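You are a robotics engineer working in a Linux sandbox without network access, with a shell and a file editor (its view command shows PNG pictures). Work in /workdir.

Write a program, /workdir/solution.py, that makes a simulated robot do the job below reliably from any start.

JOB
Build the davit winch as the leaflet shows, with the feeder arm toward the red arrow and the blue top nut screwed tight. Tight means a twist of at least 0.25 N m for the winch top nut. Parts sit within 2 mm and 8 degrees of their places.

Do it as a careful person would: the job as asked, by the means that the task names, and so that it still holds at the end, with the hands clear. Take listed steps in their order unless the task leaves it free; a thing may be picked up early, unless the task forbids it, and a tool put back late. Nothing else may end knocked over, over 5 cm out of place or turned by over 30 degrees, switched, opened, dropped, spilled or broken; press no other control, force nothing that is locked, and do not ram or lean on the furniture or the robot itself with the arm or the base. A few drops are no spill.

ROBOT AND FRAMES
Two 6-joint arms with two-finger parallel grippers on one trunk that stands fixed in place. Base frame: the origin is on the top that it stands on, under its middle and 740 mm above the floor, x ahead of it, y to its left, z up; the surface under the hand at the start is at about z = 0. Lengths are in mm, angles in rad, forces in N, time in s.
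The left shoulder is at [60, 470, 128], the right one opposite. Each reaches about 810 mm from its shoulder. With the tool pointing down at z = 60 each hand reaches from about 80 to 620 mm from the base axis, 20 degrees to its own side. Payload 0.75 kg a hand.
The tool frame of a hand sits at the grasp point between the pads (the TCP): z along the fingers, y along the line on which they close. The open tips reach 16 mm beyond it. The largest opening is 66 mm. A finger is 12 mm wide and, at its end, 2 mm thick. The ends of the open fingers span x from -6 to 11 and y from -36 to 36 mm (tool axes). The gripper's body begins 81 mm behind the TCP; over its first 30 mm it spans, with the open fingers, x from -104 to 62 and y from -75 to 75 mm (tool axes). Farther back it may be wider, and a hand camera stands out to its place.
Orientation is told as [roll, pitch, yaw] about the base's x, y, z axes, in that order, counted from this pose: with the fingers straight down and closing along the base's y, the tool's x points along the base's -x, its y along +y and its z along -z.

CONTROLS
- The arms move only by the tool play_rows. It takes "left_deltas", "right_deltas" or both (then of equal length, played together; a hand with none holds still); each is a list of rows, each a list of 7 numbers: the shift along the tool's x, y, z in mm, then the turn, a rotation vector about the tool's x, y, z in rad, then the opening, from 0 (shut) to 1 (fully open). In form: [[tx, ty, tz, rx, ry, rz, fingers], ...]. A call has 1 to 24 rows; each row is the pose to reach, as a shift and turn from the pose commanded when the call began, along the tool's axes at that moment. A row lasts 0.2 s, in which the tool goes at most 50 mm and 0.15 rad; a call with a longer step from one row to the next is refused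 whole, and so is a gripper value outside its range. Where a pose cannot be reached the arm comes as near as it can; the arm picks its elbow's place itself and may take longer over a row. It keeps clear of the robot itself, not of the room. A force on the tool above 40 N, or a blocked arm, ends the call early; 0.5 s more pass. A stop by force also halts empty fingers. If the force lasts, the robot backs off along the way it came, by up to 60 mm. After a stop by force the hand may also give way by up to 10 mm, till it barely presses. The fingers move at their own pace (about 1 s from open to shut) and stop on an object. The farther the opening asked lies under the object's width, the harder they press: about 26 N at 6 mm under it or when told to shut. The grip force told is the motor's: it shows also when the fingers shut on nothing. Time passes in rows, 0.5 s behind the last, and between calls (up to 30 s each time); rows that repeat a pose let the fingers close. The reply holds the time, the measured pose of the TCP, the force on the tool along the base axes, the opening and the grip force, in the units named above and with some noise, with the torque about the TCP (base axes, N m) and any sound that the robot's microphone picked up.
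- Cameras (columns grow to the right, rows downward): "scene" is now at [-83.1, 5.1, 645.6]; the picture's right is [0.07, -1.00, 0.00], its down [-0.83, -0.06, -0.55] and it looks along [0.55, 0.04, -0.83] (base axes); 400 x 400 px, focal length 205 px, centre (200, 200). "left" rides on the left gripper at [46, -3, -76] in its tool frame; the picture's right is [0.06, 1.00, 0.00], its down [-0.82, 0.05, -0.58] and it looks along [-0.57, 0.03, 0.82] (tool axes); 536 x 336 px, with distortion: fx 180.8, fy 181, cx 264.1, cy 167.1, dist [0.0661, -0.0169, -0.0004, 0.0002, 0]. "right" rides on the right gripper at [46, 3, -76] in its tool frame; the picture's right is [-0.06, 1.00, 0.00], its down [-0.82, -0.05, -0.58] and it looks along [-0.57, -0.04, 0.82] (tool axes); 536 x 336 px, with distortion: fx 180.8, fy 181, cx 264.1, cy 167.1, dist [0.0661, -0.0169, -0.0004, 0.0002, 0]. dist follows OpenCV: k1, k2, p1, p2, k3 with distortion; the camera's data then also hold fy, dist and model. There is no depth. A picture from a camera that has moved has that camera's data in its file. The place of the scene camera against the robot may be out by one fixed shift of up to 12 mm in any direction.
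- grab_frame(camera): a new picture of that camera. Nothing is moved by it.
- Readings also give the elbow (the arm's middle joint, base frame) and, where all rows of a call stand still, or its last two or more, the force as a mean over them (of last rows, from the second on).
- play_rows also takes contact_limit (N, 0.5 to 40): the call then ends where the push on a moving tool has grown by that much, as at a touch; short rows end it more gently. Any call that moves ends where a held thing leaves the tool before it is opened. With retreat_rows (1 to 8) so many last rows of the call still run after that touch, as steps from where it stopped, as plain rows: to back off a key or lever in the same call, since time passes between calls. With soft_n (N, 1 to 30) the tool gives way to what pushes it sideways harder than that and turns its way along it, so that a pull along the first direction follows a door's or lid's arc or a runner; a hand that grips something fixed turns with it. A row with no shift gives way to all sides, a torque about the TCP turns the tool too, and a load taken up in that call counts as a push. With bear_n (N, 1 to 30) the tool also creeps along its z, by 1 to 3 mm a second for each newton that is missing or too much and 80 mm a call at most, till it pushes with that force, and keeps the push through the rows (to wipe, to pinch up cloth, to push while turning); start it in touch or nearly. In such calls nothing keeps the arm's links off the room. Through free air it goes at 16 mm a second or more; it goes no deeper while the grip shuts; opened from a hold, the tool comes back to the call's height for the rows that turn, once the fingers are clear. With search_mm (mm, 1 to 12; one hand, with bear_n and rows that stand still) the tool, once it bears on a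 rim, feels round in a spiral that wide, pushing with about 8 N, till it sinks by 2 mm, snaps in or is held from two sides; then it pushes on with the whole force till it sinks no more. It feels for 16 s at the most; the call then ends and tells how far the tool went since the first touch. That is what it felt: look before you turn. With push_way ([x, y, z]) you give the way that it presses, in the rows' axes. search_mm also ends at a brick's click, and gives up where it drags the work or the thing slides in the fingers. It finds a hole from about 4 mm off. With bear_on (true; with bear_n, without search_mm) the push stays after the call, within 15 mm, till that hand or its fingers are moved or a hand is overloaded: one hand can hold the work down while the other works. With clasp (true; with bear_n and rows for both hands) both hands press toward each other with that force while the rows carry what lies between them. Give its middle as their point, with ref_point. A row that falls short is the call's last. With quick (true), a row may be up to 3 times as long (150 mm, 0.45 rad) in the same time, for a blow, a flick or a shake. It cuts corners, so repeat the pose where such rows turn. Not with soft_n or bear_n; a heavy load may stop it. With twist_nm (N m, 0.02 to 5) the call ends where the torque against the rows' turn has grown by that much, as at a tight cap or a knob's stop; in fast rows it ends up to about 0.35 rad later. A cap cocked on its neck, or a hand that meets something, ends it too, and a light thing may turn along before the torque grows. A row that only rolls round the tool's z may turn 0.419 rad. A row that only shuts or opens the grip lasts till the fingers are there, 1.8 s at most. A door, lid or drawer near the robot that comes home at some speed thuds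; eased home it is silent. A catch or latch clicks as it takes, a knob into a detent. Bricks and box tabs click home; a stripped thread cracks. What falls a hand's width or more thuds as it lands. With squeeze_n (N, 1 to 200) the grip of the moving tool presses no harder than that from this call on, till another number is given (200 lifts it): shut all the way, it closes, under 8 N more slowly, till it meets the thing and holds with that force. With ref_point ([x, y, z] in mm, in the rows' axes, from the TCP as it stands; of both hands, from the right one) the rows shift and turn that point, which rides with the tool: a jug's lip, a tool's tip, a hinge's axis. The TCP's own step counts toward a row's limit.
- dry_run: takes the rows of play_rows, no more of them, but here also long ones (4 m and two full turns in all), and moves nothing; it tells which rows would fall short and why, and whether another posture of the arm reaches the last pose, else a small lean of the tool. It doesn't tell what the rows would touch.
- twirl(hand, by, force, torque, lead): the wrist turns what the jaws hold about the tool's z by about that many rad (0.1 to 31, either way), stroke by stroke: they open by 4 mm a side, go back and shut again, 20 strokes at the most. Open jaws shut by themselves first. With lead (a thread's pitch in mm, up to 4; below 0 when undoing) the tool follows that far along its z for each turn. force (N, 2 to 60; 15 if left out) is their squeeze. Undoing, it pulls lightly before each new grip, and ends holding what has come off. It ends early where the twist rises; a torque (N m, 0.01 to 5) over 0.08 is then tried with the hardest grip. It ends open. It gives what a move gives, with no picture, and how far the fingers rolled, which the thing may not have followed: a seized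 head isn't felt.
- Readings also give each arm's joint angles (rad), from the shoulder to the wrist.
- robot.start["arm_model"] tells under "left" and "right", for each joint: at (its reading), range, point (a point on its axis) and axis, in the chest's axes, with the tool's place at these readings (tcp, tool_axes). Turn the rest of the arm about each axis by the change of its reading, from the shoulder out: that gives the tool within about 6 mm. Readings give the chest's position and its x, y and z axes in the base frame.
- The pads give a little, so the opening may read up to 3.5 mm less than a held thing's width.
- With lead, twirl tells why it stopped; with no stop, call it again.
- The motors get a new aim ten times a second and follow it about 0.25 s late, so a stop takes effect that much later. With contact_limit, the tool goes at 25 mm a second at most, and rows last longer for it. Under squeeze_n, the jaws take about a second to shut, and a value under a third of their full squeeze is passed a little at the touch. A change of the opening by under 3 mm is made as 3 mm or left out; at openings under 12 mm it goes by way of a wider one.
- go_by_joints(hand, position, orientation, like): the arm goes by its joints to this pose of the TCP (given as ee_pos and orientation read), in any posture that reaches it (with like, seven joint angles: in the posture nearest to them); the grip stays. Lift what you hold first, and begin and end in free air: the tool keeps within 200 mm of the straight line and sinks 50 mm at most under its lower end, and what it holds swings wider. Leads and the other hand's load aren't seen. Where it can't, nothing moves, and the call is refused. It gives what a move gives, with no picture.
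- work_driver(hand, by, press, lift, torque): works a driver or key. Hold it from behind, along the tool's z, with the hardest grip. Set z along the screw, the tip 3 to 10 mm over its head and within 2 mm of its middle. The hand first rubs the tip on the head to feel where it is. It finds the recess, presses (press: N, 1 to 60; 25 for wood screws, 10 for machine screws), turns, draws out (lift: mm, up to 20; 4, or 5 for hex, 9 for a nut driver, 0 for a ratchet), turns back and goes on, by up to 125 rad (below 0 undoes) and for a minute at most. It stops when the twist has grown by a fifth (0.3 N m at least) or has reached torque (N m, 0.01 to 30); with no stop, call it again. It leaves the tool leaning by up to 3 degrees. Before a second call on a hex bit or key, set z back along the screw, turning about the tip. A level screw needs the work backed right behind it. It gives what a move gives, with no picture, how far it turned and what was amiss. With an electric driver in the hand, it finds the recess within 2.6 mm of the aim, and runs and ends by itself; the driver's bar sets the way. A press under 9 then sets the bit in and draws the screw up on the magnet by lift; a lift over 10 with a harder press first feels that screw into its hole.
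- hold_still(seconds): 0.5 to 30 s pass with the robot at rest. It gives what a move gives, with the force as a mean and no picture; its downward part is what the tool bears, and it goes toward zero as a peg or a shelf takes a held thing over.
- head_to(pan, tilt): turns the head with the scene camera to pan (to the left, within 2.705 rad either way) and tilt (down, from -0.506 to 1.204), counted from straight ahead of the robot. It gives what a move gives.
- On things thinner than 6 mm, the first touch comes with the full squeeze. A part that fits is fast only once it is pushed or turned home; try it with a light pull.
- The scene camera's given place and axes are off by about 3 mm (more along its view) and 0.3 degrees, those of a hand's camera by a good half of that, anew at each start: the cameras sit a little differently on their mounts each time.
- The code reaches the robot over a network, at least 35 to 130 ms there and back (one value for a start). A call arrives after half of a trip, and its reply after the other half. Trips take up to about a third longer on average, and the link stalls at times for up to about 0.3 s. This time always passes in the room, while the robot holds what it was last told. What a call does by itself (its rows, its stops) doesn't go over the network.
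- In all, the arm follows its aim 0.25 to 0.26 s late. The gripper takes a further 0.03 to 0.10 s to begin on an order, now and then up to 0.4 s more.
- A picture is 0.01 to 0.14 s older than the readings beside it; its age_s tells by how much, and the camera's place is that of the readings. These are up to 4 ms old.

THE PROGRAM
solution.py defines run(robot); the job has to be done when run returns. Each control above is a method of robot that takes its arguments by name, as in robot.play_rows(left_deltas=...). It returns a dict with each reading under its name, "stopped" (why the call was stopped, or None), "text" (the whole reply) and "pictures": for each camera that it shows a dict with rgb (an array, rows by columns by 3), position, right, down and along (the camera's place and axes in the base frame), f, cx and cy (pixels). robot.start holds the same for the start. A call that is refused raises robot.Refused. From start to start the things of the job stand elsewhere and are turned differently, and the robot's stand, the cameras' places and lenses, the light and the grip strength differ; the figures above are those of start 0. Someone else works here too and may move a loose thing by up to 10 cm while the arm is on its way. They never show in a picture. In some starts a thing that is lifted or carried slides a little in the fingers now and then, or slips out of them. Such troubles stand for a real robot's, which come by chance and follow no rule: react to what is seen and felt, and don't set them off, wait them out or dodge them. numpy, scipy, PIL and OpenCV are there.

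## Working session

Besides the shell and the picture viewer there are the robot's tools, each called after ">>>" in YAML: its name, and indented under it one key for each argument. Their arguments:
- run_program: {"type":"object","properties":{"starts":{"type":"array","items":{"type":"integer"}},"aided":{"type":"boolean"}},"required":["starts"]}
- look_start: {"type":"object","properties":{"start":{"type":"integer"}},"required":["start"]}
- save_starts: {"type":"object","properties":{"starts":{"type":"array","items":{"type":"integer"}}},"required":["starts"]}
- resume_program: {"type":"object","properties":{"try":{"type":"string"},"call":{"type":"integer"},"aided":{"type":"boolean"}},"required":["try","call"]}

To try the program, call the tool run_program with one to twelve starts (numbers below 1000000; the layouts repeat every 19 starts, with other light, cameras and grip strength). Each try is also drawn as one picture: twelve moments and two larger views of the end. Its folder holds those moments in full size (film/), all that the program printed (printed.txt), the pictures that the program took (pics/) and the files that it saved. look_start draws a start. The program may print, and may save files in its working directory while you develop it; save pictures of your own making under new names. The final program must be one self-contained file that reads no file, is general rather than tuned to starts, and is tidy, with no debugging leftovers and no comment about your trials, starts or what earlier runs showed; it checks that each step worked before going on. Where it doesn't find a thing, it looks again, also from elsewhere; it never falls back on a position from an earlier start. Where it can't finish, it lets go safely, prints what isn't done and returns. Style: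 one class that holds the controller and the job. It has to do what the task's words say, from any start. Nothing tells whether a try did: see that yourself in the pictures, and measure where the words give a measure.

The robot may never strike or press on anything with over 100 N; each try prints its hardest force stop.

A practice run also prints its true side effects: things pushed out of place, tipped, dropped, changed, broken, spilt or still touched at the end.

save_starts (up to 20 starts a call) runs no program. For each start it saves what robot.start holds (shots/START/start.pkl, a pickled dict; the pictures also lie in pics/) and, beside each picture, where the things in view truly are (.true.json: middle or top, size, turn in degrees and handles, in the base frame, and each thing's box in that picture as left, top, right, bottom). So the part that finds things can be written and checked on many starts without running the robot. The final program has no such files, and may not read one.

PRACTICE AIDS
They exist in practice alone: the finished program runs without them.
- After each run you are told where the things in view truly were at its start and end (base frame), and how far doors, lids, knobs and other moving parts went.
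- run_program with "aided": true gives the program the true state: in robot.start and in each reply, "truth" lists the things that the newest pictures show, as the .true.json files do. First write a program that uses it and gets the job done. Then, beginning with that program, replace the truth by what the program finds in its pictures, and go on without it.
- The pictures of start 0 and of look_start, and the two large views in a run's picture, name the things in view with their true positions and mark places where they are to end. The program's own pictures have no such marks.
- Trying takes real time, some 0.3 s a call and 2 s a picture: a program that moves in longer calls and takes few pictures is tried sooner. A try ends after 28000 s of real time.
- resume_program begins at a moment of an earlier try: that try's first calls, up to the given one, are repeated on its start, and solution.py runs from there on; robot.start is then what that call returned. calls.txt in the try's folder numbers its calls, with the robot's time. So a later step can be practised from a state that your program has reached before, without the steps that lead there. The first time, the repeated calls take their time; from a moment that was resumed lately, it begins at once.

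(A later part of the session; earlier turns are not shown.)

```bash
cd /workdir; cat src/e_plan.py src/f_motion.py
```

```text
from d_find import *  #DEV


# ---------------------------------------------------------------- room for the arms

MAST = (0, 10, 50, 0, 700)
TILTS = np.radians([0, 10, 20, 28, 36, 44])
HAND_BODY = np.vstack([block((-27, 0, 27), np.linspace(-75, 75, 11), (-77,)),
                       block((-27, 27), np.linspace(-75, 75, 11), (-100,)),
                       block((-104, -88, -72, -57), (-22, 0, 22), (-85, -130)),
                       block((-42, 45, 62), (-20, 0, 20), (-81, -110)), block((-35, 35), (-40, 0, 40), (-135, -170))])


def hand_points(gap):
    """Points on the surface of the gripper, in the tool's frame."""
    z = np.array([15.5, 8, 0, -10, -20, -30, -42, -55, -66])
    far, near = np.interp(-z, (-15.5, 55), (-3, -27)), np.interp(-z, (-15.5, 55), (8.5, 30))
    thick = np.interp(-z, (-15.5, 10, 40, 55), (2.5, 8.5, 23, 32))
    finger = np.vstack([np.c_[x, gap / 2 + y, z] for x in (far, (far + near) / 2, near) for y in (0 * z, thick)])
    return np.vstack([finger, finger * (1, -1, 1), HAND_BODY])


def part_points(form):
    return np.vstack([rim(radius, z, (x, 0), 12)[:, :3] for x, radius, low, high in form.bulk for z in (low, high)])


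def cylinders_of(bulk, place):
    """Rows of (x, y, radius, bottom, top) for a thing at this place."""
    return [(*apply(place, (x, 0, 0))[:2], radius, place[2, 3] + low, place[2, 3] + high) for x, radius, low, high in bulk]


def holder_of(part):
    return cylinders_of([(0, *tier) for tier in part.holder], part.place)


def sunk_depth(holder):
    """How far a part has to be lifted to come free of its holder."""
    return max([max(high, 8) for _, _, high in holder] + [0])


def bulk_of(part):
    return cylinders_of(part.form.bulk, part.place) + holder_of(part)


def beyond(*gaps):
    gaps = np.stack(np.broadcast_arrays(*gaps), -1)
    return norm(np.maximum(gaps, 0)) + np.minimum(gaps.max(-1), 0)


def from_leaflet(leaflet, points):
    along, across, z = apply(inverse(leaflet), points).T
    off = np.c_[across - LEAFLET.ridge, z - LEAFLET.height]
    slopes = np.where(off[:, :1] < 0, LEAFLET.foot, -LEAFLET.foot) - LEAFLET.ridge
    slopes = np.c_[slopes, np.full(len(z), -LEAFLET.height)]
    off -= np.clip((off * slopes).sum(1) / (slopes ** 2).sum(1), 0, 1)[:, None] * slopes
    return beyond(abs(along) - LEAFLET.length / 2, norm(off) * np.where(off[:, 1] > 0, 1, -1))


def clearance(room, points, floor=True):
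    """How near these points come to anything in the room."""
    low, high = points.min(0), points.max(0)
    things = room.cylinders
    reach = things[:, 2:3] + 40
    things = things[((things[:, :2] > low[:2] - reach) & (things[:, :2] < high[:2] + reach)).all(1)
                    & (things[:, 4] > low[2] - 40)]
    x, y, z = apply(inverse(room.pedestal), points).T
    least = min(40.0, beyond(abs(x) - 90, abs(y) - 85, z - PLATE_TOP).min(), low[2] - room.floor if floor else 40.0,
                from_leaflet(room.leaflet, points).min() - 8)
    if len(things):
        radial = np.hypot(points[:, :1] - things[:, 0], points[:, 1:2] - things[:, 1]) - things[:, 2]
        least = min(least, beyond(radial, points[:, 2:] - things[:, 4]).min())
    return least


def from_mast(points):
    return (norm(points[:, :2] - MAST[:2]) - MAST[2]).min()


def link_clearance(room, arm, q):
    """How far the surfaces of upper arm and forearm stay from the leaflet and the mast."""
    _, points, axes = forward(arm, q)
    shoulder, elbow, wrist = points[1:4] + arm.errors[FOOT]
    corner = shoulder + arm.upper * math.cos(arm.bend) * (math.sin(q[1]) * heading(q[0]) + math.cos(q[1]) * UP)
    share = np.linspace(0.1, 1, 24)[:, None]
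    points = np.vstack([a + share * (b - a) + side * width * axes[1] for side in (-1, 0, 1)
                        for a, b, width in ((shoulder, corner, 50), (elbow, wrist, 30))])
    return min(from_leaflet(room.leaflet, points).min(), from_mast(points)) - 24


def strain(room, arm, tool):
    """How awkward this pose is for the arm; infinite if it is out of range or the links have no room."""
    q = joints_for(arm, shifted(tool, -arm.errors[FOOT]))
    if q is None or not 0.3 < q[4] < 2.1 or abs(q[3]) > 1.9 or q[2] < 0.25:
        return math.inf
    if (q < arm.limits[:, 0] + 0.12).any() or (q > arm.limits[:, 1] - 0.12).any():
        return math.inf
    spare = link_clearance(room, arm, q)
    if spare < -16:
        return math.inf
    return (8 * max(0.0, 1 - spare / 25) ** 2 + 8 * max(0.0, 0.8 - q[2]) ** 2 + 0.5 * q[3] ** 2 + 0.05 * q[5] ** 2
            + 8 * max(0.0, q[4] - 1.8) ** 2 + 8 * max(0.0, 0.7 - q[4]) ** 2)


def grasp_pose(form, place, hold, tilt):
    """The tool's pose with the pads across the part's axis and the lowest point of the fingers at their level."""
    R = tool_axes(yaw_of(place) + hold.yaw, tilt)
    tcp = apply(place, (hold.x, 0, 0)) - R @ PADS
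    tcp[2] = place[2, 3] + form.level - min((R @ (x, 0, 15.5))[2] for x in (-2, 8.3))
    return pose(R, tcp)


def hold_costs(room, arms, form, place, rise, slack):
    """The cost of each way to hold a part at this place and to move it up by rise: by arm, tilt and hold.

    It grows as the arm is strained, the fingers are short of room, or the camera can't see the ground.
    """
    costs = np.full((len(arms), len(TILTS), len(form.holds)), math.inf)
    for k, hold in enumerate(form.holds):
        points = np.vstack([hand_points(hold.width), hand_points(min(66, hold.width + slack))[:-len(HAND_BODY)]])
        for a, t in np.ndindex(costs.shape[:2]):
            tool = grasp_pose(form, place, hold, TILTS[t])
            cost = strain(room, arms[a], tool)
            if cost < math.inf:
                cost = max(cost, strain(room, arms[a], shifted(tool, (rise + 25) * UP)))
            if cost < math.inf:
                free = clearance(room, np.vstack([apply(tool, points) + up * UP for up in (0, 12, 30)]), floor=False)
                if free > 1:
                    blind = max(0.0, TILTS[t] - 1.05 + (place[2, 3] + form.level) / 300)
                    costs[a, t, k] = (cost + 6 * max(0.0, 1 - free / 8) ** 2 + 2 * (TILTS[t] - 0.2) ** 2 + 30 * blind
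                                      + 8 * max(0.0, 1 - from_mast(apply(tool, points)) / 35) ** 2)
    return costs


def best_leg(form, arms, from_costs, to_costs, goal, gates):
    """The cheapest way to take a part at one place and set it down at the goal, turned as far as it looks the same."""
    yaws = np.array([hold.yaw for hold in form.holds])
    turns = yaws - yaws[:, None]
    alike = abs(wrap(turns, form.period)) < 1e-6 if form.period else True
    costs = np.where(alike, from_costs[..., :, None] + to_costs[..., None, :], math.inf)
    a, t, i, j = np.unravel_index(costs.argmin(), costs.shape)
    return Record(cost=costs[a, t, i, j], arm=arms[a], tilt=TILTS[t], hold=form.holds[i],
                  goal=goal @ pose(rot(2, turns[i, j])), gates=gates)


def vantages(room, arm, target, distance):
    """Poses of the tool from which its camera has the target well in view, the best first."""
    found, points = [], hand_points(66)
    natural = math.atan2(*(target - arm.shoulder)[1::-1])
    for swing, slope, _ in np.radians(block((-60, -40, -20, 0, 20, 40, 60), (40, 50, 60, 70, 80), (0,))):
        R = tool_axes(natural + swing, math.radians(82) - slope)
        eye = target + distance * (math.sin(slope) * UP - math.cos(slope) * heading(natural + swing))
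        tool = pose(R, eye - R @ arm.mount[:3, 3])
        cost = strain(room, arm, tool) + 6 * (slope - 1.2) ** 2
        if cost < 6 and clearance(room, apply(tool, points)) > 19:
            found.append(Record(cost=cost, tool=tool))
    return sorted(found, key=lambda vantage: vantage.cost)


def route(room, arm, start, goal, points):
    """Joint angles along a free way between two poses of the tool, rising at either end if need be; or None."""
    def sweep(a, b):
        count = int(abs(b - a) @ (600, 600, 450, 150, 200, 80) / 25) + 1
        return a + np.arange(1, count + 1)[:, None] / count * (b - a)

    def free(qs, margin):
        return all(clearance(room, apply(shifted(forward(arm, q)[0], arm.errors[FOOT]), points)) > margin
                   and link_clearance(room, arm, q) > spare for q in qs)

    def column(end):
        steps = [joints_for(arm, shifted(end, -arm.errors[FOOT]))]
        margin = min(6.0, clearance(room, apply(end, points)) - 1.5)
        for rise in range(30, 301, 30):
            higher = joints_for(arm, shifted(end, rise * UP - arm.errors[FOOT]))
            if higher is None or not 0.2 < higher[4] < 2.15 or not free([higher], margin):
                break
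            steps.append(higher)
        return steps

    ends = [joints_for(arm, shifted(end, -arm.errors[FOOT])) for end in (start, goal)]
    if ends[0] is None or ends[1] is None:
        return None
    spare = min(10.0, *[link_clearance(room, arm, q) - 2 for q in ends])
    ups, downs = column(start), column(goal)
    pairs = sorted(np.ndindex(len(ups), len(downs)), key=lambda p: (sum(p), abs(p[0] - p[1])))
    for margin in (18, 9, 3):
        roomy = [[free([q], margin) for q in steps] for steps in (ups, downs)]
        for i, j in pairs:
            across = sweep(ups[i], downs[j])
            if roomy[0][i] and roomy[1][j] and free(across[::3], margin) and free(across, margin):
                return np.array(ups[:i + 1] + list(across) + downs[:j][::-1])
    return None
from e_plan import *  #DEV


class Setback(Exception):
    """A step didn't go as it should."""


class Winch:
    """The controller of both arms, and the job."""

    def __init__(self, robot):
        self.robot = robot
        self.reply = robot.start
        self.arms = [self.make_arm(name) for name in ('left', 'right')]
        self.pedestal = self.leaflet = self.mat = None
        self.loose, self.fitted, self.holders = [], [], []
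        self.floor = TALLEST

    # ------------------------------------------------------------ moving

    def make_arm(self, name):
        arm = arm_dimensions(self.reply['arm_model'][name], np.array(self.reply['chest position'], float))
        arm.name, arm.held, arm.opening, arm.parked = name, None, 66.0, False
        arm.errors, arm.doubt = np.zeros(len(ERROR_SPREAD)), np.diag(ERROR_SPREAD ** 2)
        arm.lags, arm.lag_doubt = USUAL_LAGS.copy(), np.array([np.diag(row ** 2) for row in LAG_SPREAD])
        arm.q = np.array(self.reply[name + '_joint angles'])[[0, 1, 3, 4, 5, 6]]
        self.read(arm)
        arm.command = arm.read
        arm.given = arm.mount = inverse(arm.read) @ camera_pose(self.reply['pictures'][name])
        return arm

    def read(self, arm):
        turn = Rotation.from_euler('xyz', self.reply[arm.name + '_orientation']).as_matrix()
        arm.read = pose(turn @ POINTING_DOWN, self.reply[arm.name + '_ee_pos'])
        arm.gap = self.reply[arm.name + '_finger_gap']
        q = joints_for(arm, arm.read)
        if q is not None:
            forget(arm, q - arm.q)
            arm.q = q

    def tool(self, arm):
        """Where the tool truly is."""
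        return true_pose(arm, arm.q, arm.read)[0]

    def regain(self, arm):
        """Makes the present pose the commanded one, where it isn't known what was last commanded."""
        arm.command = arm.read
        try:
            self.reply = self.robot.go_by_joints(
                hand=arm.name, position=self.reply[arm.name + '_ee_pos'],
                orientation=self.reply[arm.name + '_orientation'], like=self.reply[arm.name + '_joint angles'])
        except self.robot.Refused:
            return
        self.read(arm)

    def play(self, arm, poses, **options):
        """Commands these poses, one a row. False if the robot stopped on the way or led the tool by itself."""
        for first in range(0, len(poses), 24):
            back = inverse(arm.command)
            rows = [[*map(float, to_vector(back @ M)), arm.opening / 66] for M in poses[first:first + 24]]
            try:
                self.reply = self.robot.play_rows(**{arm.name + '_deltas': rows}, **options)
            except self.robot.Refused as refusal:
                raise Setback(f'a move was refused: {refusal}')
            self.read(arm)
            arm.command = poses[first + len(rows) - 1]
            if self.reply['stopped'] or 'search_mm' in options or 'commanded pose' in self.reply['text']:
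                self.regain(arm)
                return False
        return True

    def follow(self, arm, path, pace=1.0, learn=True, **options):
        """Leads the joints' readings along this path, commanding ahead by what each joint trails."""
        start, lag = arm.q, arm.q - joints_for(arm, arm.command)
        commands, last, moved = [start - lag], start, np.zeros(6)
        for q in path:
            going = abs(q - last) > (0.0015 if len(path) > 1 else 1e-5)
            step = np.where(going, q - last, 0)
            moved = np.where(step * moved < 0, step, moved + step)
            lag = np.where(going, lag_at(arm, q, np.sign(step)), lag)
            if len(commands) == 1:
                commands.append(start - lag)
            last = np.where(going, q, last)
            commands.append(last - lag)
        commands = np.array(commands)
        poses = [forward(arm, q)[0] for q in commands]
        steps = np.array([to_vector(inverse(a) @ b) for a, b in zip(poses, poses[1:])])
        length = np.r_[0, np.cumsum(np.maximum(norm(steps[:, :3]) / 40, norm(steps[:, 3:]) / 0.12) / pace + 1e-6)]
        count = math.ceil(length[-1] + min(1.5, 3 * length[-1]))
        speeds = np.minimum(1, (np.minimum(np.arange(count) + 0.3, np.arange(count)[::-1]) + 0.6) / 1.9)
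        marks = np.cumsum(speeds) / speeds.sum() * length[-1]
        rows = [forward(arm, [np.interp(mark, length, joint) for joint in commands.T])[0] for mark in marks]
        done = self.play(arm, rows + rows[-1:], **options)
        if done and learn:
            learn_lags(arm, arm.q - commands[-1], moved)
        return done

    def straight(self, arm, goal, pace=0.5, learn=True, **options):
        """Moves the tool along a line to this true pose."""
        start = self.tool(arm)
        way = to_vector(inverse(start) @ goal)
        count = int(max(norm(way[:3]) / 12, norm(way[3:]) / 0.1)) + 1
        path = [readings_for(arm, start @ from_vector(way * (k + 1) / count)) for k in range(count)]
        if any(q is None for q in path):
            raise Setback('out of reach')
        return self.follow(arm, path, pace, learn, **options)

    def nudge(self, arm, goal, point, learn=True):
        """A short, exact move of a point on the tool. A joint that would have to turn back is spared where it can be."""
        tool = self.tool(arm)
        weights = 1 / np.array([0.4, 0.4, 0.8, 0.012, 0.012, 0.015])
        wanted = weights * np.r_[apply(goal, point) - apply(tool, point), to_vector(goal @ inverse(tool))[3:]]
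        if norm(wanted / weights) > 30:
            return self.straight(arm, goal, learn=learn)
        read, points, axes = forward(arm, arm.q)
        J = weights[:, None] * jacobian(pose(p=apply(read, point)), points, axes)
        lag, options = arm.q - joints_for(arm, arm.command), []
        up, down = lag_at(arm, arm.q, 1), lag_at(arm, arm.q, -1)
        for used in np.ndindex((2,) * 6):
            step = np.linalg.lstsq(J * used, wanted, rcond=1e-9)[0]
            play = abs(np.where(step > 0, up, down) - lag)
            options.append((norm(J @ step - wanted) ** 2 + norm(used * norm(J.T) * (0.12 * play + 0.0005)) ** 2, step))
        return self.follow(arm, [arm.q + min(options, key=lambda option: option[0])[1]], 0.3, learn)

    def relax(self, arm):
        """Stops pressing on anything, without moving."""
        self.play(arm, [forward(arm, arm.q - lag_at(arm, arm.q, 0))[0]])

    def travel(self, arm, goal):
        """Moves the tool to this true pose by a way that is clear of everything."""
        points = hand_points(arm.gap)
        if arm.held:
            points = np.vstack([points, apply(arm.grip, part_points(arm.held.form))])
        path = route(self.room(arm.held), arm, self.tool(arm), goal, points)
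        if path is None:
            raise Setback('no free way')
        if not self.follow(arm, [q - joint_errors(arm, q - arm.errors[:6]) @ arm.errors for q in path[1:]]):
            raise Setback('the arm was stopped on its way')

    def try_travel(self, arm, goal):
        try:
            self.use(arm)
            self.travel(arm, goal)
        except Setback:
            return False
        return True

    def rise(self, arm, by):
        self.straight(arm, shifted(self.tool(arm), by * UP), learn=False)

    def set_gap(self, arm, gap):
        arm.opening = min(66.0, gap)
        self.play(arm, [arm.command] * (math.ceil(abs(arm.opening - arm.gap) / 14) + 1))

    def parts_bulk(self, without=None):
        return self.holders + [row for part in self.loose + self.fitted if part is not without for row in bulk_of(part)]

    def room(self, without=None):
        """What stands in the way of the arms."""
        rows = [MAST] + cylinders_of([tier[1:] for tier in PEDESTAL], self.pedestal) + self.parts_bulk(without)
        for side in (1, -1):
            rows += [(*apply(self.pedestal, (side * SOCKET, 0, 0))[:2], 8.5, DISC_TOP, SOCKET_TOP),
                     (*apply(self.pedestal, (0, side * POCKET, 0))[:2], 10, DISC_TOP, POCKET_TOP)]
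        return Record(cylinders=np.array(rows), pedestal=self.pedestal, leaflet=self.leaflet, floor=self.floor)

    def park(self, arm):
        """Takes the hand out of the other's way, to its own side."""
        side = np.sign(arm.shoulder[1])
        if not arm.parked:
            self.travel(arm, pose(tool_axes(0, 0.2), arm.shoulder * (1, 1, 0) + (330, side * 10, 300)))
            arm.parked = True

    def use(self, arm):
        for other in self.arms:
            if other is not arm:
                self.park(other)
        arm.parked = False
```

```bash
cd /workdir; cat src/g_look.py
```

```text
    # ------------------------------------------------------------ looking

    def look(self, arm):
        """A picture from this hand, with the fingers blotted out."""
        view = make_view(self.robot.grab_frame(camera=arm.name)['pictures'][arm.name])
        arm.read = view.read = view.camera @ inverse(arm.given)
        view.joints = arm.q
        view.camera = self.tool(arm) @ arm.mount
        mask_fingers(view, arm.mount, arm.gap)
        return view

    def adopt(self, arm, view, fit):
        arm.errors, arm.doubt = fit.errors, fit.doubt
        view.camera = self.tool(arm) @ arm.mount

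    def sight_pedestal(self, arm, view, first=None):
        """Refines the arm's errors from the pedestal. False if it doesn't show well enough."""
        back = inverse(self.pedestal)
        covers = [(*apply(back, (x, y, 0))[:2], *rest) for x, y, *rest in self.parts_bulk(arm.held)]
        reaches = (6, 4, 3, 2, 2) if first is None else (12, 9, 6, 4, 3, 2, 2)
        fit = observe(arm, view, lambda eye: pedestal_outline(eye, covers), self.pedestal, reaches, (0.55, 30), first)
        if fit is None or fit.oddness > 8:
            return False
        self.adopt(arm, view, fit)
        return True

    def outline_of(self, part, place, holder=()):
        """The part's outline, less what other things hide of it at this place."""
        others = [row for row in self.room(part).cylinders[1:]
                  if not (holder and norm(row[:2] - place[:2, 3]) < 5)]

        def outline(eye):
            edges = part_outline(part.form, eye, holder)
            return edges[~behind(apply(place, edges[:, :3]), apply(place, eye), others, 0.8)]
        return outline

    def fit_part(self, arm, view, part, place, doubt=None):
        """Fits a part that stands upright about here; with doubt, whatever was seen of it before is set aside."""
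        if doubt:
            watch_anew(arm, part.form, doubt)
        return observe(arm, view, self.outline_of(part, place, part.holder), place, (4, 3, 2, 1.5), (0.45, 10),
                       form=part.form)

    def settle(self, arm, view, part, fit):
        self.adopt(arm, view, fit)
        yaw, period = yaw_of(part.place), part.form.period
        part.place = upright(fit.place[:3, 3], yaw + (period and wrap(yaw_of(fit.place) - yaw, period)))

    def spot_again(self, arm, view, part, half):
        """Finds the part within half of where it was last seen. False if it isn't there."""
        fits = []
        for hit in spot_part(view, part.form, part.place[:2, 3], half, part.place[2, 3], 2):
            fit = self.fit_part(arm, view, part, hit.place, 2.5)
            if fit and hit.match + fit.support > 0.95:
                fits.append(fit)
        if fits:
            self.settle(arm, view, part, max(fits, key=lambda fit: fit.support))
        return bool(fits)

    def follow_part(self, arm, part):
        """Looks at the part that the hand is nearing."""
        view = self.look(arm)
        self.sight_pedestal(arm, view)
        fit = self.fit_part(arm, view, part, part.place)
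        if fit and fit.oddness < 5 and fit.support > 0.6:
            self.settle(arm, view, part, fit)
        elif not self.spot_again(arm, view, part, 8):
            raise Setback('the part is not where it was')

    def fit_grip(self, arm, view, shift, turn, reaches):
        """Fits the held part between the fingers, where it can slide and tip but not move sideways."""
        form = arm.held.form
        carry = adjoint(inverse(arm.grip) @ pose(p=PADS))
        spread = carry @ spread_of((shift, 0.05 + shift / 6, shift), (turn / 6, turn, turn / 6)) @ carry.T
        spread += spread_of(0.01, (1e-4, 1e-4, 3 * turn if 0 < form.period < TURN else turn / 2))
        expected = inverse(arm.mount) @ arm.grip @ arm.illusion
        total = spread + depth_doubt(form, expected)
        fit = fit_outline(view, self.outline_of(arm.held, self.tool(arm) @ arm.grip), expected, total, reaches)
        fit.grip = arm.grip @ from_vector(spread @ np.linalg.solve(total, to_vector(inverse(expected) @ fit.pose)))
        return fit

    def holds(self, arm):
        return arm.held is not None and arm.gap > 0.4 * min(hold.width for hold in arm.held.form.holds)

    def check_hold(self, arm):
        if not self.holds(arm):
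            raise Setback('it slipped out of the fingers')

    def watch(self, arm, fresh=False):
        """Looks how the held part sits in the fingers, and where the hand is against the pedestal."""
        self.check_hold(arm)
        view = self.look(arm)
        fit = self.fit_grip(arm, view, *((0.5, 0.01, (4, 3, 2, 1.5)) if fresh else (0.05, 0.001, (2, 1.5))))
        slid = self.fit_grip(arm, view, 3.0, 0.12, (8, 6, 4, 3, 2, 1.5))
        if slid.support > fit.support + 0.2 and slid.count > fit.count + 5:
            fit, fresh = slid, True
        if fresh and fit.support > 0.5:
            arm.grip, arm.illusion = fit.grip, inverse(fit.grip) @ arm.mount @ fit.pose
        blot(view, apply(fit.pose, part_points(arm.held.form)), 5)
        return self.sight_pedestal(arm, view)

    def seen_at(self, arm, part, place):
        """Whether the hand's camera shows the part at this place on the pedestal."""
        view = self.look(arm)
        self.sight_pedestal(arm, view)
        expected = inverse(view.camera) @ place
        fit = fit_outline(view, self.outline_of(part, place), expected, spread_of((0.7, 0.7, 2), 0.01), (5, 4, 3, 2, 1.5))
        off = to_vector(inverse(expected) @ fit.pose)
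        return fit.support > 0.45 and fit.count > 14 and norm(off[:2]) < 2.5 and abs(off[2]) < 3

    def is_seated(self, arm, part, place):
        """Looks for the part at this place: from where the hand is, then from elsewhere."""
        if self.seen_at(arm, part, place):
            return True
        for option in vantages(self.room(), arm, place[:3, 3] + part.form.height * UP, 190)[:6:5]:
            if self.try_travel(arm, option.tool) and self.seen_at(arm, part, place):
                return True
        return False

    # ------------------------------------------------------------ finding the things

    def view_scene(self, picture):
        """Finds pedestal, mat and leaflet, to about a centimetre; the pedestal's yaw up to quarter turns."""
        view = make_view(picture)
        place, match = spot_pedestal(view, (350, 0), 300, np.radians(np.arange(0, 90, 10)))
        if match < 0.5:
            return False
        edges = np.vstack([loop(PLATE, PLATE_TOP, 9, 0.06), rim(60, 34.7)])
        place = view.camera @ fit_outline(view, lambda eye: edges, inverse(view.camera) @ place,
                                          spread_of((8, 8, 3), (0.005, 0.005, 0.1)), (3, 2, 1.5)).pose
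        self.pedestal = upright([*place[:2, 3], 0], yaw_of(place))
        self.mat = spot_mat(view, self.pedestal)
        self.leaflet, match = spot_leaflet(view, self.mat)
        return match > 0.4

    def find_bench(self):
        pan, tilt = self.reply['head pan, tilt']
        seen = self.view_scene(self.reply['pictures']['scene'])
        for by in (0.0, 0.3, -0.3):
            if not seen:
                self.reply = self.robot.head_to(pan=pan + by, tilt=min(1.2, tilt + 0.1))
                seen = self.view_scene(self.robot.grab_frame(camera='scene')['pictures']['scene'])
        if not seen:
            raise Setback('the pedestal and the leaflet were not found')
        for arm in self.arms:
            self.regain(arm)
            self.park(arm)
        self.view_scene(self.robot.grab_frame(camera='scene')['pictures']['scene'])

    def calibrate(self, arm, quarters):
        """Learns the camera's place from the fingers, and the arm's errors from several views of the pedestal."""
        view = make_view(self.robot.start['pictures'][arm.name])
        fit = fit_outline(view, lambda eye: finger_outline(66), inverse(arm.given), spread_of((1.3, 1.3, 2), 0.002),
                          (12, 7, 4, 2, 2), frame=np.eye(4))
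        if fit.support > 0.6:
            arm.mount = inverse(fit.pose)
        options = vantages(self.room(), arm, self.pedestal[:3, 3] + 60 * UP, 250)
        visited, good = [], 0
        while options and good < 3 and len(visited) < 7:
            option = min(options, key=lambda option: option.cost - 5 * min(
                [norm(to_vector(inverse(option.tool) @ tool)[3:]) for tool in visited] + [0.8]))
            options = [other for other in options if other is not option]
            visited.append(option.tool)
            if not self.try_travel(arm, option.tool):
                continue
            view = self.look(arm)
            if good:
                good += self.sight_pedestal(arm, view)
                continue
            yaws = yaw_of(self.pedestal) + np.radians([90 * k + off for k in range(quarters) for off in (-5, 0, 5)])
            place, match = spot_pedestal(view, self.pedestal[:2, 3], 45, yaws)
            if match > 0.6:
                turn = round(wrap(yaw_of(place) - yaw_of(self.pedestal)) / (TURN / 4)) * TURN / 4
                self.pedestal = self.pedestal @ pose(rot(2, turn))
                good += self.sight_pedestal(arm, view, place)
        if not good:
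            raise Setback(f'the {arm.name} hand does not see the pedestal')

    def mat_cells(self, step, margin):
        xs, ys = [np.linspace(margin - half, half - margin, round(2 * (half - margin) / step) + 1) for half in self.mat.half]
        cells = apply(self.mat.place, block(xs, ys, (0,)))
        x, y, _ = apply(inverse(self.pedestal), cells).T
        return cells[(abs(x) > 90) | (abs(y) > 85)]

    def covered(self, view, cells):
        """Which of these points show well in the view."""
        eye = view.camera[:3, 3]
        local = apply(inverse(view.camera), cells)
        near = (norm(local) < 320) & (eye[2] - cells[:, 2] > 0.6 * norm(local)) & (local[:, 2] > 0)
        for offset in block((-15, 15), (-15, 15), (0,)):
            near &= in_sight(view, pixels_of(view, cells + offset))
        return near & ~behind(cells, eye, self.room().cylinders[1:], 5)

    def spot_kinds(self, arm, view, kinds, cells):
        """What looks like parts of these kinds among the cells."""
        centre = (cells.min(0) + cells.max(0))[:2] / 2
        half, found = norm(cells[:, :2] - centre).max() + 25, []
        for kind in kinds:
            form = SHAPES[kind]
            for hit in spot_part(view, form, centre, half, form.rests, 4):
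                part = Record(kind=kind, form=form, place=hit.place, holder=form.holder)
                near = norm(cells[:, :2] - hit.place[:2, 3]).min() < 35
                fit = self.fit_part(arm, view, part, hit.place, 2.5) if near else None
                if fit and hit.match + fit.support > 1.0:
                    part.place = upright([*fit.place[:2, 3], form.rests], yaw_of(fit.place))
                    part.score = hit.match + fit.support
                    found.append(part)
        return found

    def sift(self, candidates, wanted):
        """The best candidates that don't overlap; a small part is easily mistaken in a large one."""
        chosen = []
        for part in sorted(candidates, key=lambda part: -part.score - 0.012 * min(part.form.radius, 25)):
            room_for = sum(other.kind == part.kind for other in chosen) < wanted.count(part.kind)
            taken = np.array(self.parts_bulk() + [MAST] + [row for other in chosen for row in bulk_of(other)])
            if room_for and (norm(taken[:, :2] - part.place[:2, 3]) > taken[:, 2] + 0.7 * part.form.radius).all():
                chosen.append(part)
        return chosen

    def survey(self, wanted, around=None):
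        """Looks over the mat, or first around a point, till parts of all these kinds are found."""
        cells = self.mat_cells(25, 20)
        self.floor = TALLEST
        worth = np.ones(len(cells)) if around is None else np.exp(-norm(cells - around) / 70)
        room, options, candidates, chosen = self.room(), [], [], []
        for arm in self.arms:
            lens = self.look(arm)
            for target in self.mat_cells(110, 55):
                for option in vantages(room, arm, target, 235)[:6:5]:
                    lens.camera = option.tool @ arm.mount
                    options.append(Record(arm=arm, tool=option.tool, cost=option.cost, shows=self.covered(lens, cells)))
        while options and worth.any() and (len(chosen) < len(wanted) or min(part.score for part in chosen) < 1.15):
            best = max(options, key=lambda option: worth @ option.shows / (4 + option.cost + 4 * option.arm.parked))
            options = [option for option in options if option is not best]
            if not worth @ best.shows:
                break
            if not self.try_travel(best.arm, best.tool):
                continue
            view = self.look(best.arm)
            self.sight_pedestal(best.arm, view)
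            shows = self.covered(view, cells)
            worth[shows] = 0
            sure = [part.kind for part in chosen if part.score > 1.4]
            if shows.any():
                kinds = {kind for kind in wanted if sure.count(kind) < wanted.count(kind)}
                candidates += self.spot_kinds(best.arm, view, sorted(kinds), cells[shows])
                chosen = self.sift(candidates, wanted)
        self.loose += chosen
        self.floor = MAT
```

```bash
cd /workdir; cat src/h_job.py
```

```text
    # ------------------------------------------------------------ handling parts

    def plan(self, part, step):
        """The next leg of the part's way. It ends at the part's seat or, without gates, on the mat for another hold."""
        form, room, seat = part.form, self.room(part), self.pedestal @ step.seat
        here = hold_costs(room, self.arms, form, part.place, 20, 12)
        there = hold_costs(room, self.arms, form, seat, step.gates[0] - seat[2, 3], 5)
        best = best_leg(form, self.arms, here, there, seat, step.gates)
        if best.cost > here.min() + there.min() + 6 and not form.holder:
            for spot in self.free_spots(room, form):
                for turn in np.arange(0, TURN, TURN / 4) if form.period == TURN else [0]:
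                    place = upright(spot, yaw_of(part.place) + turn)
                    between = hold_costs(room, self.arms, form, place, 20, 12)
                    leg = best_leg(form, self.arms, here, between, place, ())
                    leg.cost += best_leg(form, self.arms, between, there, seat, step.gates).cost + 5
                    best = min(best, leg, key=lambda option: option.cost)
        best.part = part
        return best

    def free_spots(self, room, form):
        """Some places on the mat, well apart, where such a part can be set down and both hands may get at it."""
        cells = [cell for cell in self.mat_cells(25, 40) if norm(cell[:2] - MAST[:2]) > 190
                 and clearance(room, cell[None] + 3 * UP, floor=False) > min(39, form.radius + 20)]
        spots = []
        for cell in sorted(cells, key=lambda cell: sum((norm(cell - arm.shoulder) - 480) ** 2 for arm in self.arms)):
            if all(norm(cell - spot) > 60 for spot in spots):
                spots.append(cell)
        return spots[:8]

    def reach_for(self, leg, part):
        """Brings the open fingers down on either side of the part, looking at it on the way."""
        arm, form = leg.arm, part.form

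        def grasp(rise):
            return shifted(grasp_pose(form, part.place, leg.hold, leg.tilt), rise * UP)

        arm.opening = min(66.0, leg.hold.width + 14)
        self.travel(arm, grasp(form.height - form.level + 40))
        view = self.look(arm)
        self.sight_pedestal(arm, view)
        if not self.spot_again(arm, view, part, 20):
            raise Setback('it is not where it was')
        rises, short = [form.height - form.level + 8, 4, 0], 0
        for _ in range(10):
            rise = rises.pop(0)
            moved = self.nudge(arm, grasp(rise), PADS)
            self.follow_part(arm, part)
            x, y, z = (apply(self.tool(arm), PADS) - apply(grasp(0), PADS)) @ rot(2, yaw_of(part.place) + leg.hold.yaw)
            short = short + 1 if z > rise + 3.5 else 0
            if not moved or short > 2:
                raise Setback('the fingers are blocked')
            if not rises:
                rises = [5, 0] if abs(x) > 1.8 or abs(y) > 3 or z < -2.2 else [-0.3] if z > 1.3 else []
                if not rises:
                    return
        raise Setback('the fingers do not get to it')

    def pick(self, leg, part):
        arm = leg.arm
        self.use(arm)
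        self.reach_for(leg, part)
        # The closing fingers centre the part between them and turn it till it lies flush.
        tool = self.tool(arm)
        across = math.atan2(-tool[0, 1], tool[1, 1])
        arm.grip = inverse(tool) @ upright(part.place[:3, 3], across - leg.hold.yaw)
        arm.grip[1, 3] = (inverse(grasp_pose(part.form, part.place, leg.hold, leg.tilt)) @ part.place)[1, 3]
        arm.illusion = np.eye(4)
        self.set_gap(arm, 0)
        if abs(arm.gap - leg.hold.width + 1.5) > 3.5:
            raise Setback('the fingers missed it')
        arm.held = part
        self.holders += holder_of(part)
        sunk, part.holder = sunk_depth(part.holder), []
        self.straight(arm, shifted(self.tool(arm), (sunk + 15) * UP))
        self.watch(arm, fresh=True)

    def carrying(self, arm, goal, level):
        """The tool's pose at which the held part is upright over its goal, with its bottom at this level."""
        return shifted(goal, (level - goal[2, 3]) * UP) @ inverse(arm.grip)

    def level(self, arm):
        return (self.tool(arm) @ arm.grip)[2, 3]

    def lower(self, arm, goal, level, free=False):
        """Brings the held part to this level over its goal; free says that it touches nothing on the way."""
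        self.nudge(arm, self.carrying(arm, goal, level), arm.grip[:3, 3], free)
        self.check_hold(arm)

    def feel(self, arm):
        """Lets the robot feel round for the way down."""
        self.play(arm, [arm.command] * 3, bear_n=5, push_way=list(map(float, -arm.command[2, :3])), search_mm=3)

    def pass_gate(self, arm, goal, gate, free):
        """Brings the held part past the level from which it is guided."""
        for _ in range(4):
            for above in (10, 5.5, 2):
                if self.level(arm) > gate + above + 1.5:
                    self.lower(arm, goal, gate + above, free)
                    self.watch(arm)
            self.lower(arm, goal, gate - 5)
            if self.level(arm) > gate - 2:
                self.watch(arm)
                self.feel(arm)
            self.watch(arm)
            if self.level(arm) < gate - 2:
                return
            self.straight(arm, self.carrying(arm, goal, gate + 10), learn=False)
            self.watch(arm)
        raise Setback('it does not go in')

    def press_home(self, arm, goal, free):
        """Lowers the held part onto its seat; where it sticks, it is turned to and fro."""
        seat = goal[2, 3]
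        if self.level(arm) > seat + 12:
            self.lower(arm, goal, seat + 6, free)
            self.watch(arm)
        for beyond_seat in (2, 5):
            self.lower(arm, goal, seat - beyond_seat)
            if self.level(arm) < seat + 1:
                break
        self.watch(arm)
        for turn in (0.06, -0.06, 0.15, -0.15, 0.0):
            if self.level(arm) > seat + 2.2:
                self.lower(arm, goal @ pose(rot(2, turn)), seat - 4)
                self.watch(arm)
        if self.level(arm) > seat + 2.5:
            raise Setback('it sticks above its seat')

    def put(self, arm, goal, gates):
        """Sets the held part down at its goal and lets go of it."""
        part = arm.held
        self.travel(arm, self.carrying(arm, goal, max([goal[2, 3], *gates]) + 25))
        self.watch(arm)
        for gate in gates:
            if self.level(arm) > gate - 2:
                self.pass_gate(arm, goal, gate, gate == gates[0])
        self.press_home(arm, goal, not gates)
        self.relax(arm)
        self.set_gap(arm, arm.gap + (7.5 if gates else 14))
        arm.held, part.place = None, goal
        self.rise(arm, 25)

    def put_back(self, arm):
        """Returns the held part to where it was taken from."""
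        part = arm.held
        home, holder = part.place, part.form.holder
        self.watch(arm)
        if norm((self.tool(arm) @ arm.grip - self.pedestal)[:2, 3]) < 10 and self.level(arm) < POST_TOP + 15:
            self.straight(arm, shifted(self.tool(arm), (POST_TOP + 25 - self.level(arm)) * UP), learn=False)
        self.put(arm, home, [home[2, 3] + sunk_depth(holder)] if holder else [])
        part.holder = holder
        self.holders = [row for row in self.holders if row not in holder_of(part)]

    # ------------------------------------------------------------ the top nut

    def over_nut(self, yaw, level):
        """The tool's pose on the post's axis, with the fingertips 5 mm over this level."""
        return pose(tool_axes(yaw, 0), self.pedestal[:3, 3] + (level + 20.5) * UP)

    def plan_strokes(self, level):
        """The arm that is to turn the nut, the hand's yaw at which a stroke begins, and a stroke's angle."""
        room, options = self.room(), []
        for arm in self.arms:
            natural = math.atan2(*(self.pedestal[:3, 3] - arm.shoulder)[1::-1])
            turns = np.linspace(2.2, -2.2, 23)
            tools = [self.over_nut(natural + turn, level) for turn in turns]
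            free = [strain(room, arm, tool) < math.inf and clearance(room, apply(tool, HAND_BODY)) > 12 for tool in tools]
            options += [(strain(room, arm, tools[11]) - 2 * (turns[i] - turns[j]), arm, natural + turns[i], turns[i] - turns[j])
                        for i in range(23) for j in range(i + 4, 23) if all(free[i:j + 1])]
        if not options:
            raise Setback('no hand can turn it')
        return min(options, key=lambda option: option[0])[1:]

    def roll(self, arm, angle, down, pace, **options):
        """Turns the hand about its own axis while it goes down. False if the robot stopped it."""
        start, count = arm.command, math.ceil(abs(angle) / pace)
        poses = [start @ pose(rot(2, angle * share), down * share * UP) for share in np.arange(1, count + 1) / count]
        size = int(2.9 / pace)
        return all(self.play(arm, poses[first:first + size], **options) for first in range(0, count, size))

    def twist(self, arm):
        """The torque against a clockwise turn of the hand."""
        return -arm.read[:3, 2] @ self.reply[arm.name + '_ft_torque']

    def pull_tight(self, arm, idle):
        """Turns on by small steps. True once the nut bears well over the twist that is asked."""
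        twists = []
        for _ in range(12):
            self.play(arm, [arm.command @ pose(rot(2, 0.06))] * 3)
            twists.append(self.twist(arm) - idle)
            if twists[-1] > THREAD.tight + 0.09:
                return True
        return sorted(twists)[-2] > THREAD.tight + 0.03

    def tighten(self, nut):
        """Screws the nut down in strokes, and pulls it tight."""
        level, idle = nut.place[2, 3], 0.08
        arm, yaw, stroke = self.plan_strokes(level)
        self.use(arm)
        arm.opening = 2 * nut.form.radius + 14
        self.travel(arm, self.over_nut(yaw, level + 25))
        for count in range(int(45 / stroke)):
            for _ in range(4):
                self.sight_pedestal(arm, self.look(arm))
                goal = self.over_nut(yaw, level)
                if norm((self.tool(arm) - goal)[:3, 3]) < 1.3:
                    break
                self.nudge(arm, goal, np.zeros(3))
            self.set_gap(arm, 0)
            if abs(arm.gap - 2 * nut.form.radius + 2.5) > 4:
                raise Setback('the fingers missed it')
            first = arm.q[5]
            ran = self.roll(arm, stroke, THREAD.pitch * stroke / TURN + (count == 0), 0.25, twist_nm=0.15)
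            level = max(THREAD.end, level - THREAD.pitch * (arm.q[5] - first) / TURN)
            tight = not (ran and self.twist(arm) < 0.2) and self.pull_tight(arm, idle)
            self.set_gap(arm, 2 * nut.form.radius + 14)
            if tight:
                self.rise(arm, 25)
                nut.place = shifted(nut.place, (THREAD.end - nut.place[2, 3]) * UP)
                return
            self.roll(arm, first - arm.q[5], -2, 0.41)
        raise Setback('it does not get tight')

    # ------------------------------------------------------------ the job

    def prepare(self):
        self.find_bench()
        self.calibrate(self.arms[0], 4)
        self.calibrate(self.arms[1], 1)
        self.survey([step.kind for step in STEPS])

    def look_again(self, around, lost):
        """Sets aside what is known of the lost part and of those near a point, and looks for them anew."""
        doubtful = [part for part in self.loose if part is lost or norm(part.place[:2, 3] - around[:2]) < 60]
        self.loose = [part for part in self.loose if not any(part is one for one in doubtful)]
        self.holders = [row for row in self.holders if all(norm(row[:2] - part.place[:2, 3]) > 5 for part in doubtful)]
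        self.survey([part.kind for part in doubtful], around)

    def let_go(self, arm):
        if arm.opening == 0:
            self.set_gap(arm, arm.gap + 10)
        arm.held = None
        self.rise(arm, 30)

    def recover(self, leg, part):
        """Gets the hand free after a setback and finds out where the part is. True if it has come to its seat."""
        arm = leg.arm
        if self.holds(arm):
            try:
                self.put_back(arm)
                return False
            except Setback:
                if self.holds(arm):
                    raise
        around = apply(self.tool(arm), PADS) * (1, 1, 0) if arm.held else part.place[:3, 3] * (1, 1, 0)
        self.let_go(arm)
        if leg.gates and norm((around - leg.goal[:3, 3])[:2]) < 25 and self.is_seated(arm, part, leg.goal):
            return True
        self.look_again(around, part)
        return False

    def next_leg(self, step):
        """The best move for any loose part of the step's kind."""
        for _ in range(2):
            if not any(part.kind == step.kind for part in self.loose):
                self.survey([step.kind])
        legs = [self.plan(part, step) for part in self.loose if part.kind == step.kind]
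        if not any(leg.cost < math.inf for leg in legs):
            raise Setback('no hold is found' if legs else 'it is not found')
        return min(legs, key=lambda leg: leg.cost)

    def fit(self, step):
        """Brings one part to its seat, beginning anew after a setback."""
        for _ in range(7):
            leg = self.next_leg(step)
            part = leg.part
            try:
                self.pick(leg, part)
                self.put(leg.arm, leg.goal, leg.gates)
                done = bool(leg.gates) and self.confirm(leg.arm, part)
            except Setback as setback:
                print(f'{step.kind}: {setback}')
                done = self.recover(leg, part)
            if done:
                part.place = leg.goal
                self.loose = [other for other in self.loose if other is not part]
                self.fitted.append(part)
                return
        raise Setback('it could not be fitted')

    def confirm(self, arm, part):
        """Checks that the part has stayed at its seat: it shows there, or else at least nowhere on the mat."""
        if self.is_seated(arm, part, part.place):
            return True
        count = len(self.loose)
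        self.survey([part.kind], part.place[:3, 3])
        if len(self.loose) == count:
            return True
        self.loose = [other for other in self.loose if other is not part]
        return False

    def leave(self):
        """Lets go and takes both hands away."""
        for arm in self.arms:
            try:
                if arm.opening == 0:
                    self.let_go(arm)
                if self.leaflet is not None:
                    self.park(arm)
            except Setback as setback:
                print(f'The {arm.name} hand could not be parked: {setback}')

    def build(self):
        undone = [f'fit the {step.kind}' for step in STEPS] + ['tighten the top nut']
        try:
            self.prepare()
            for step in STEPS:
                self.fit(step)
                undone.pop(0)
            self.tighten(self.fitted[-1])
            print('The winch is built and its top nut is tight.')
        except Setback as setback:
            print(f'Stopped ({setback}). Not done: {", ".join(undone)}.')
        self.leave()


def run(robot):
    Winch(robot).build()
```

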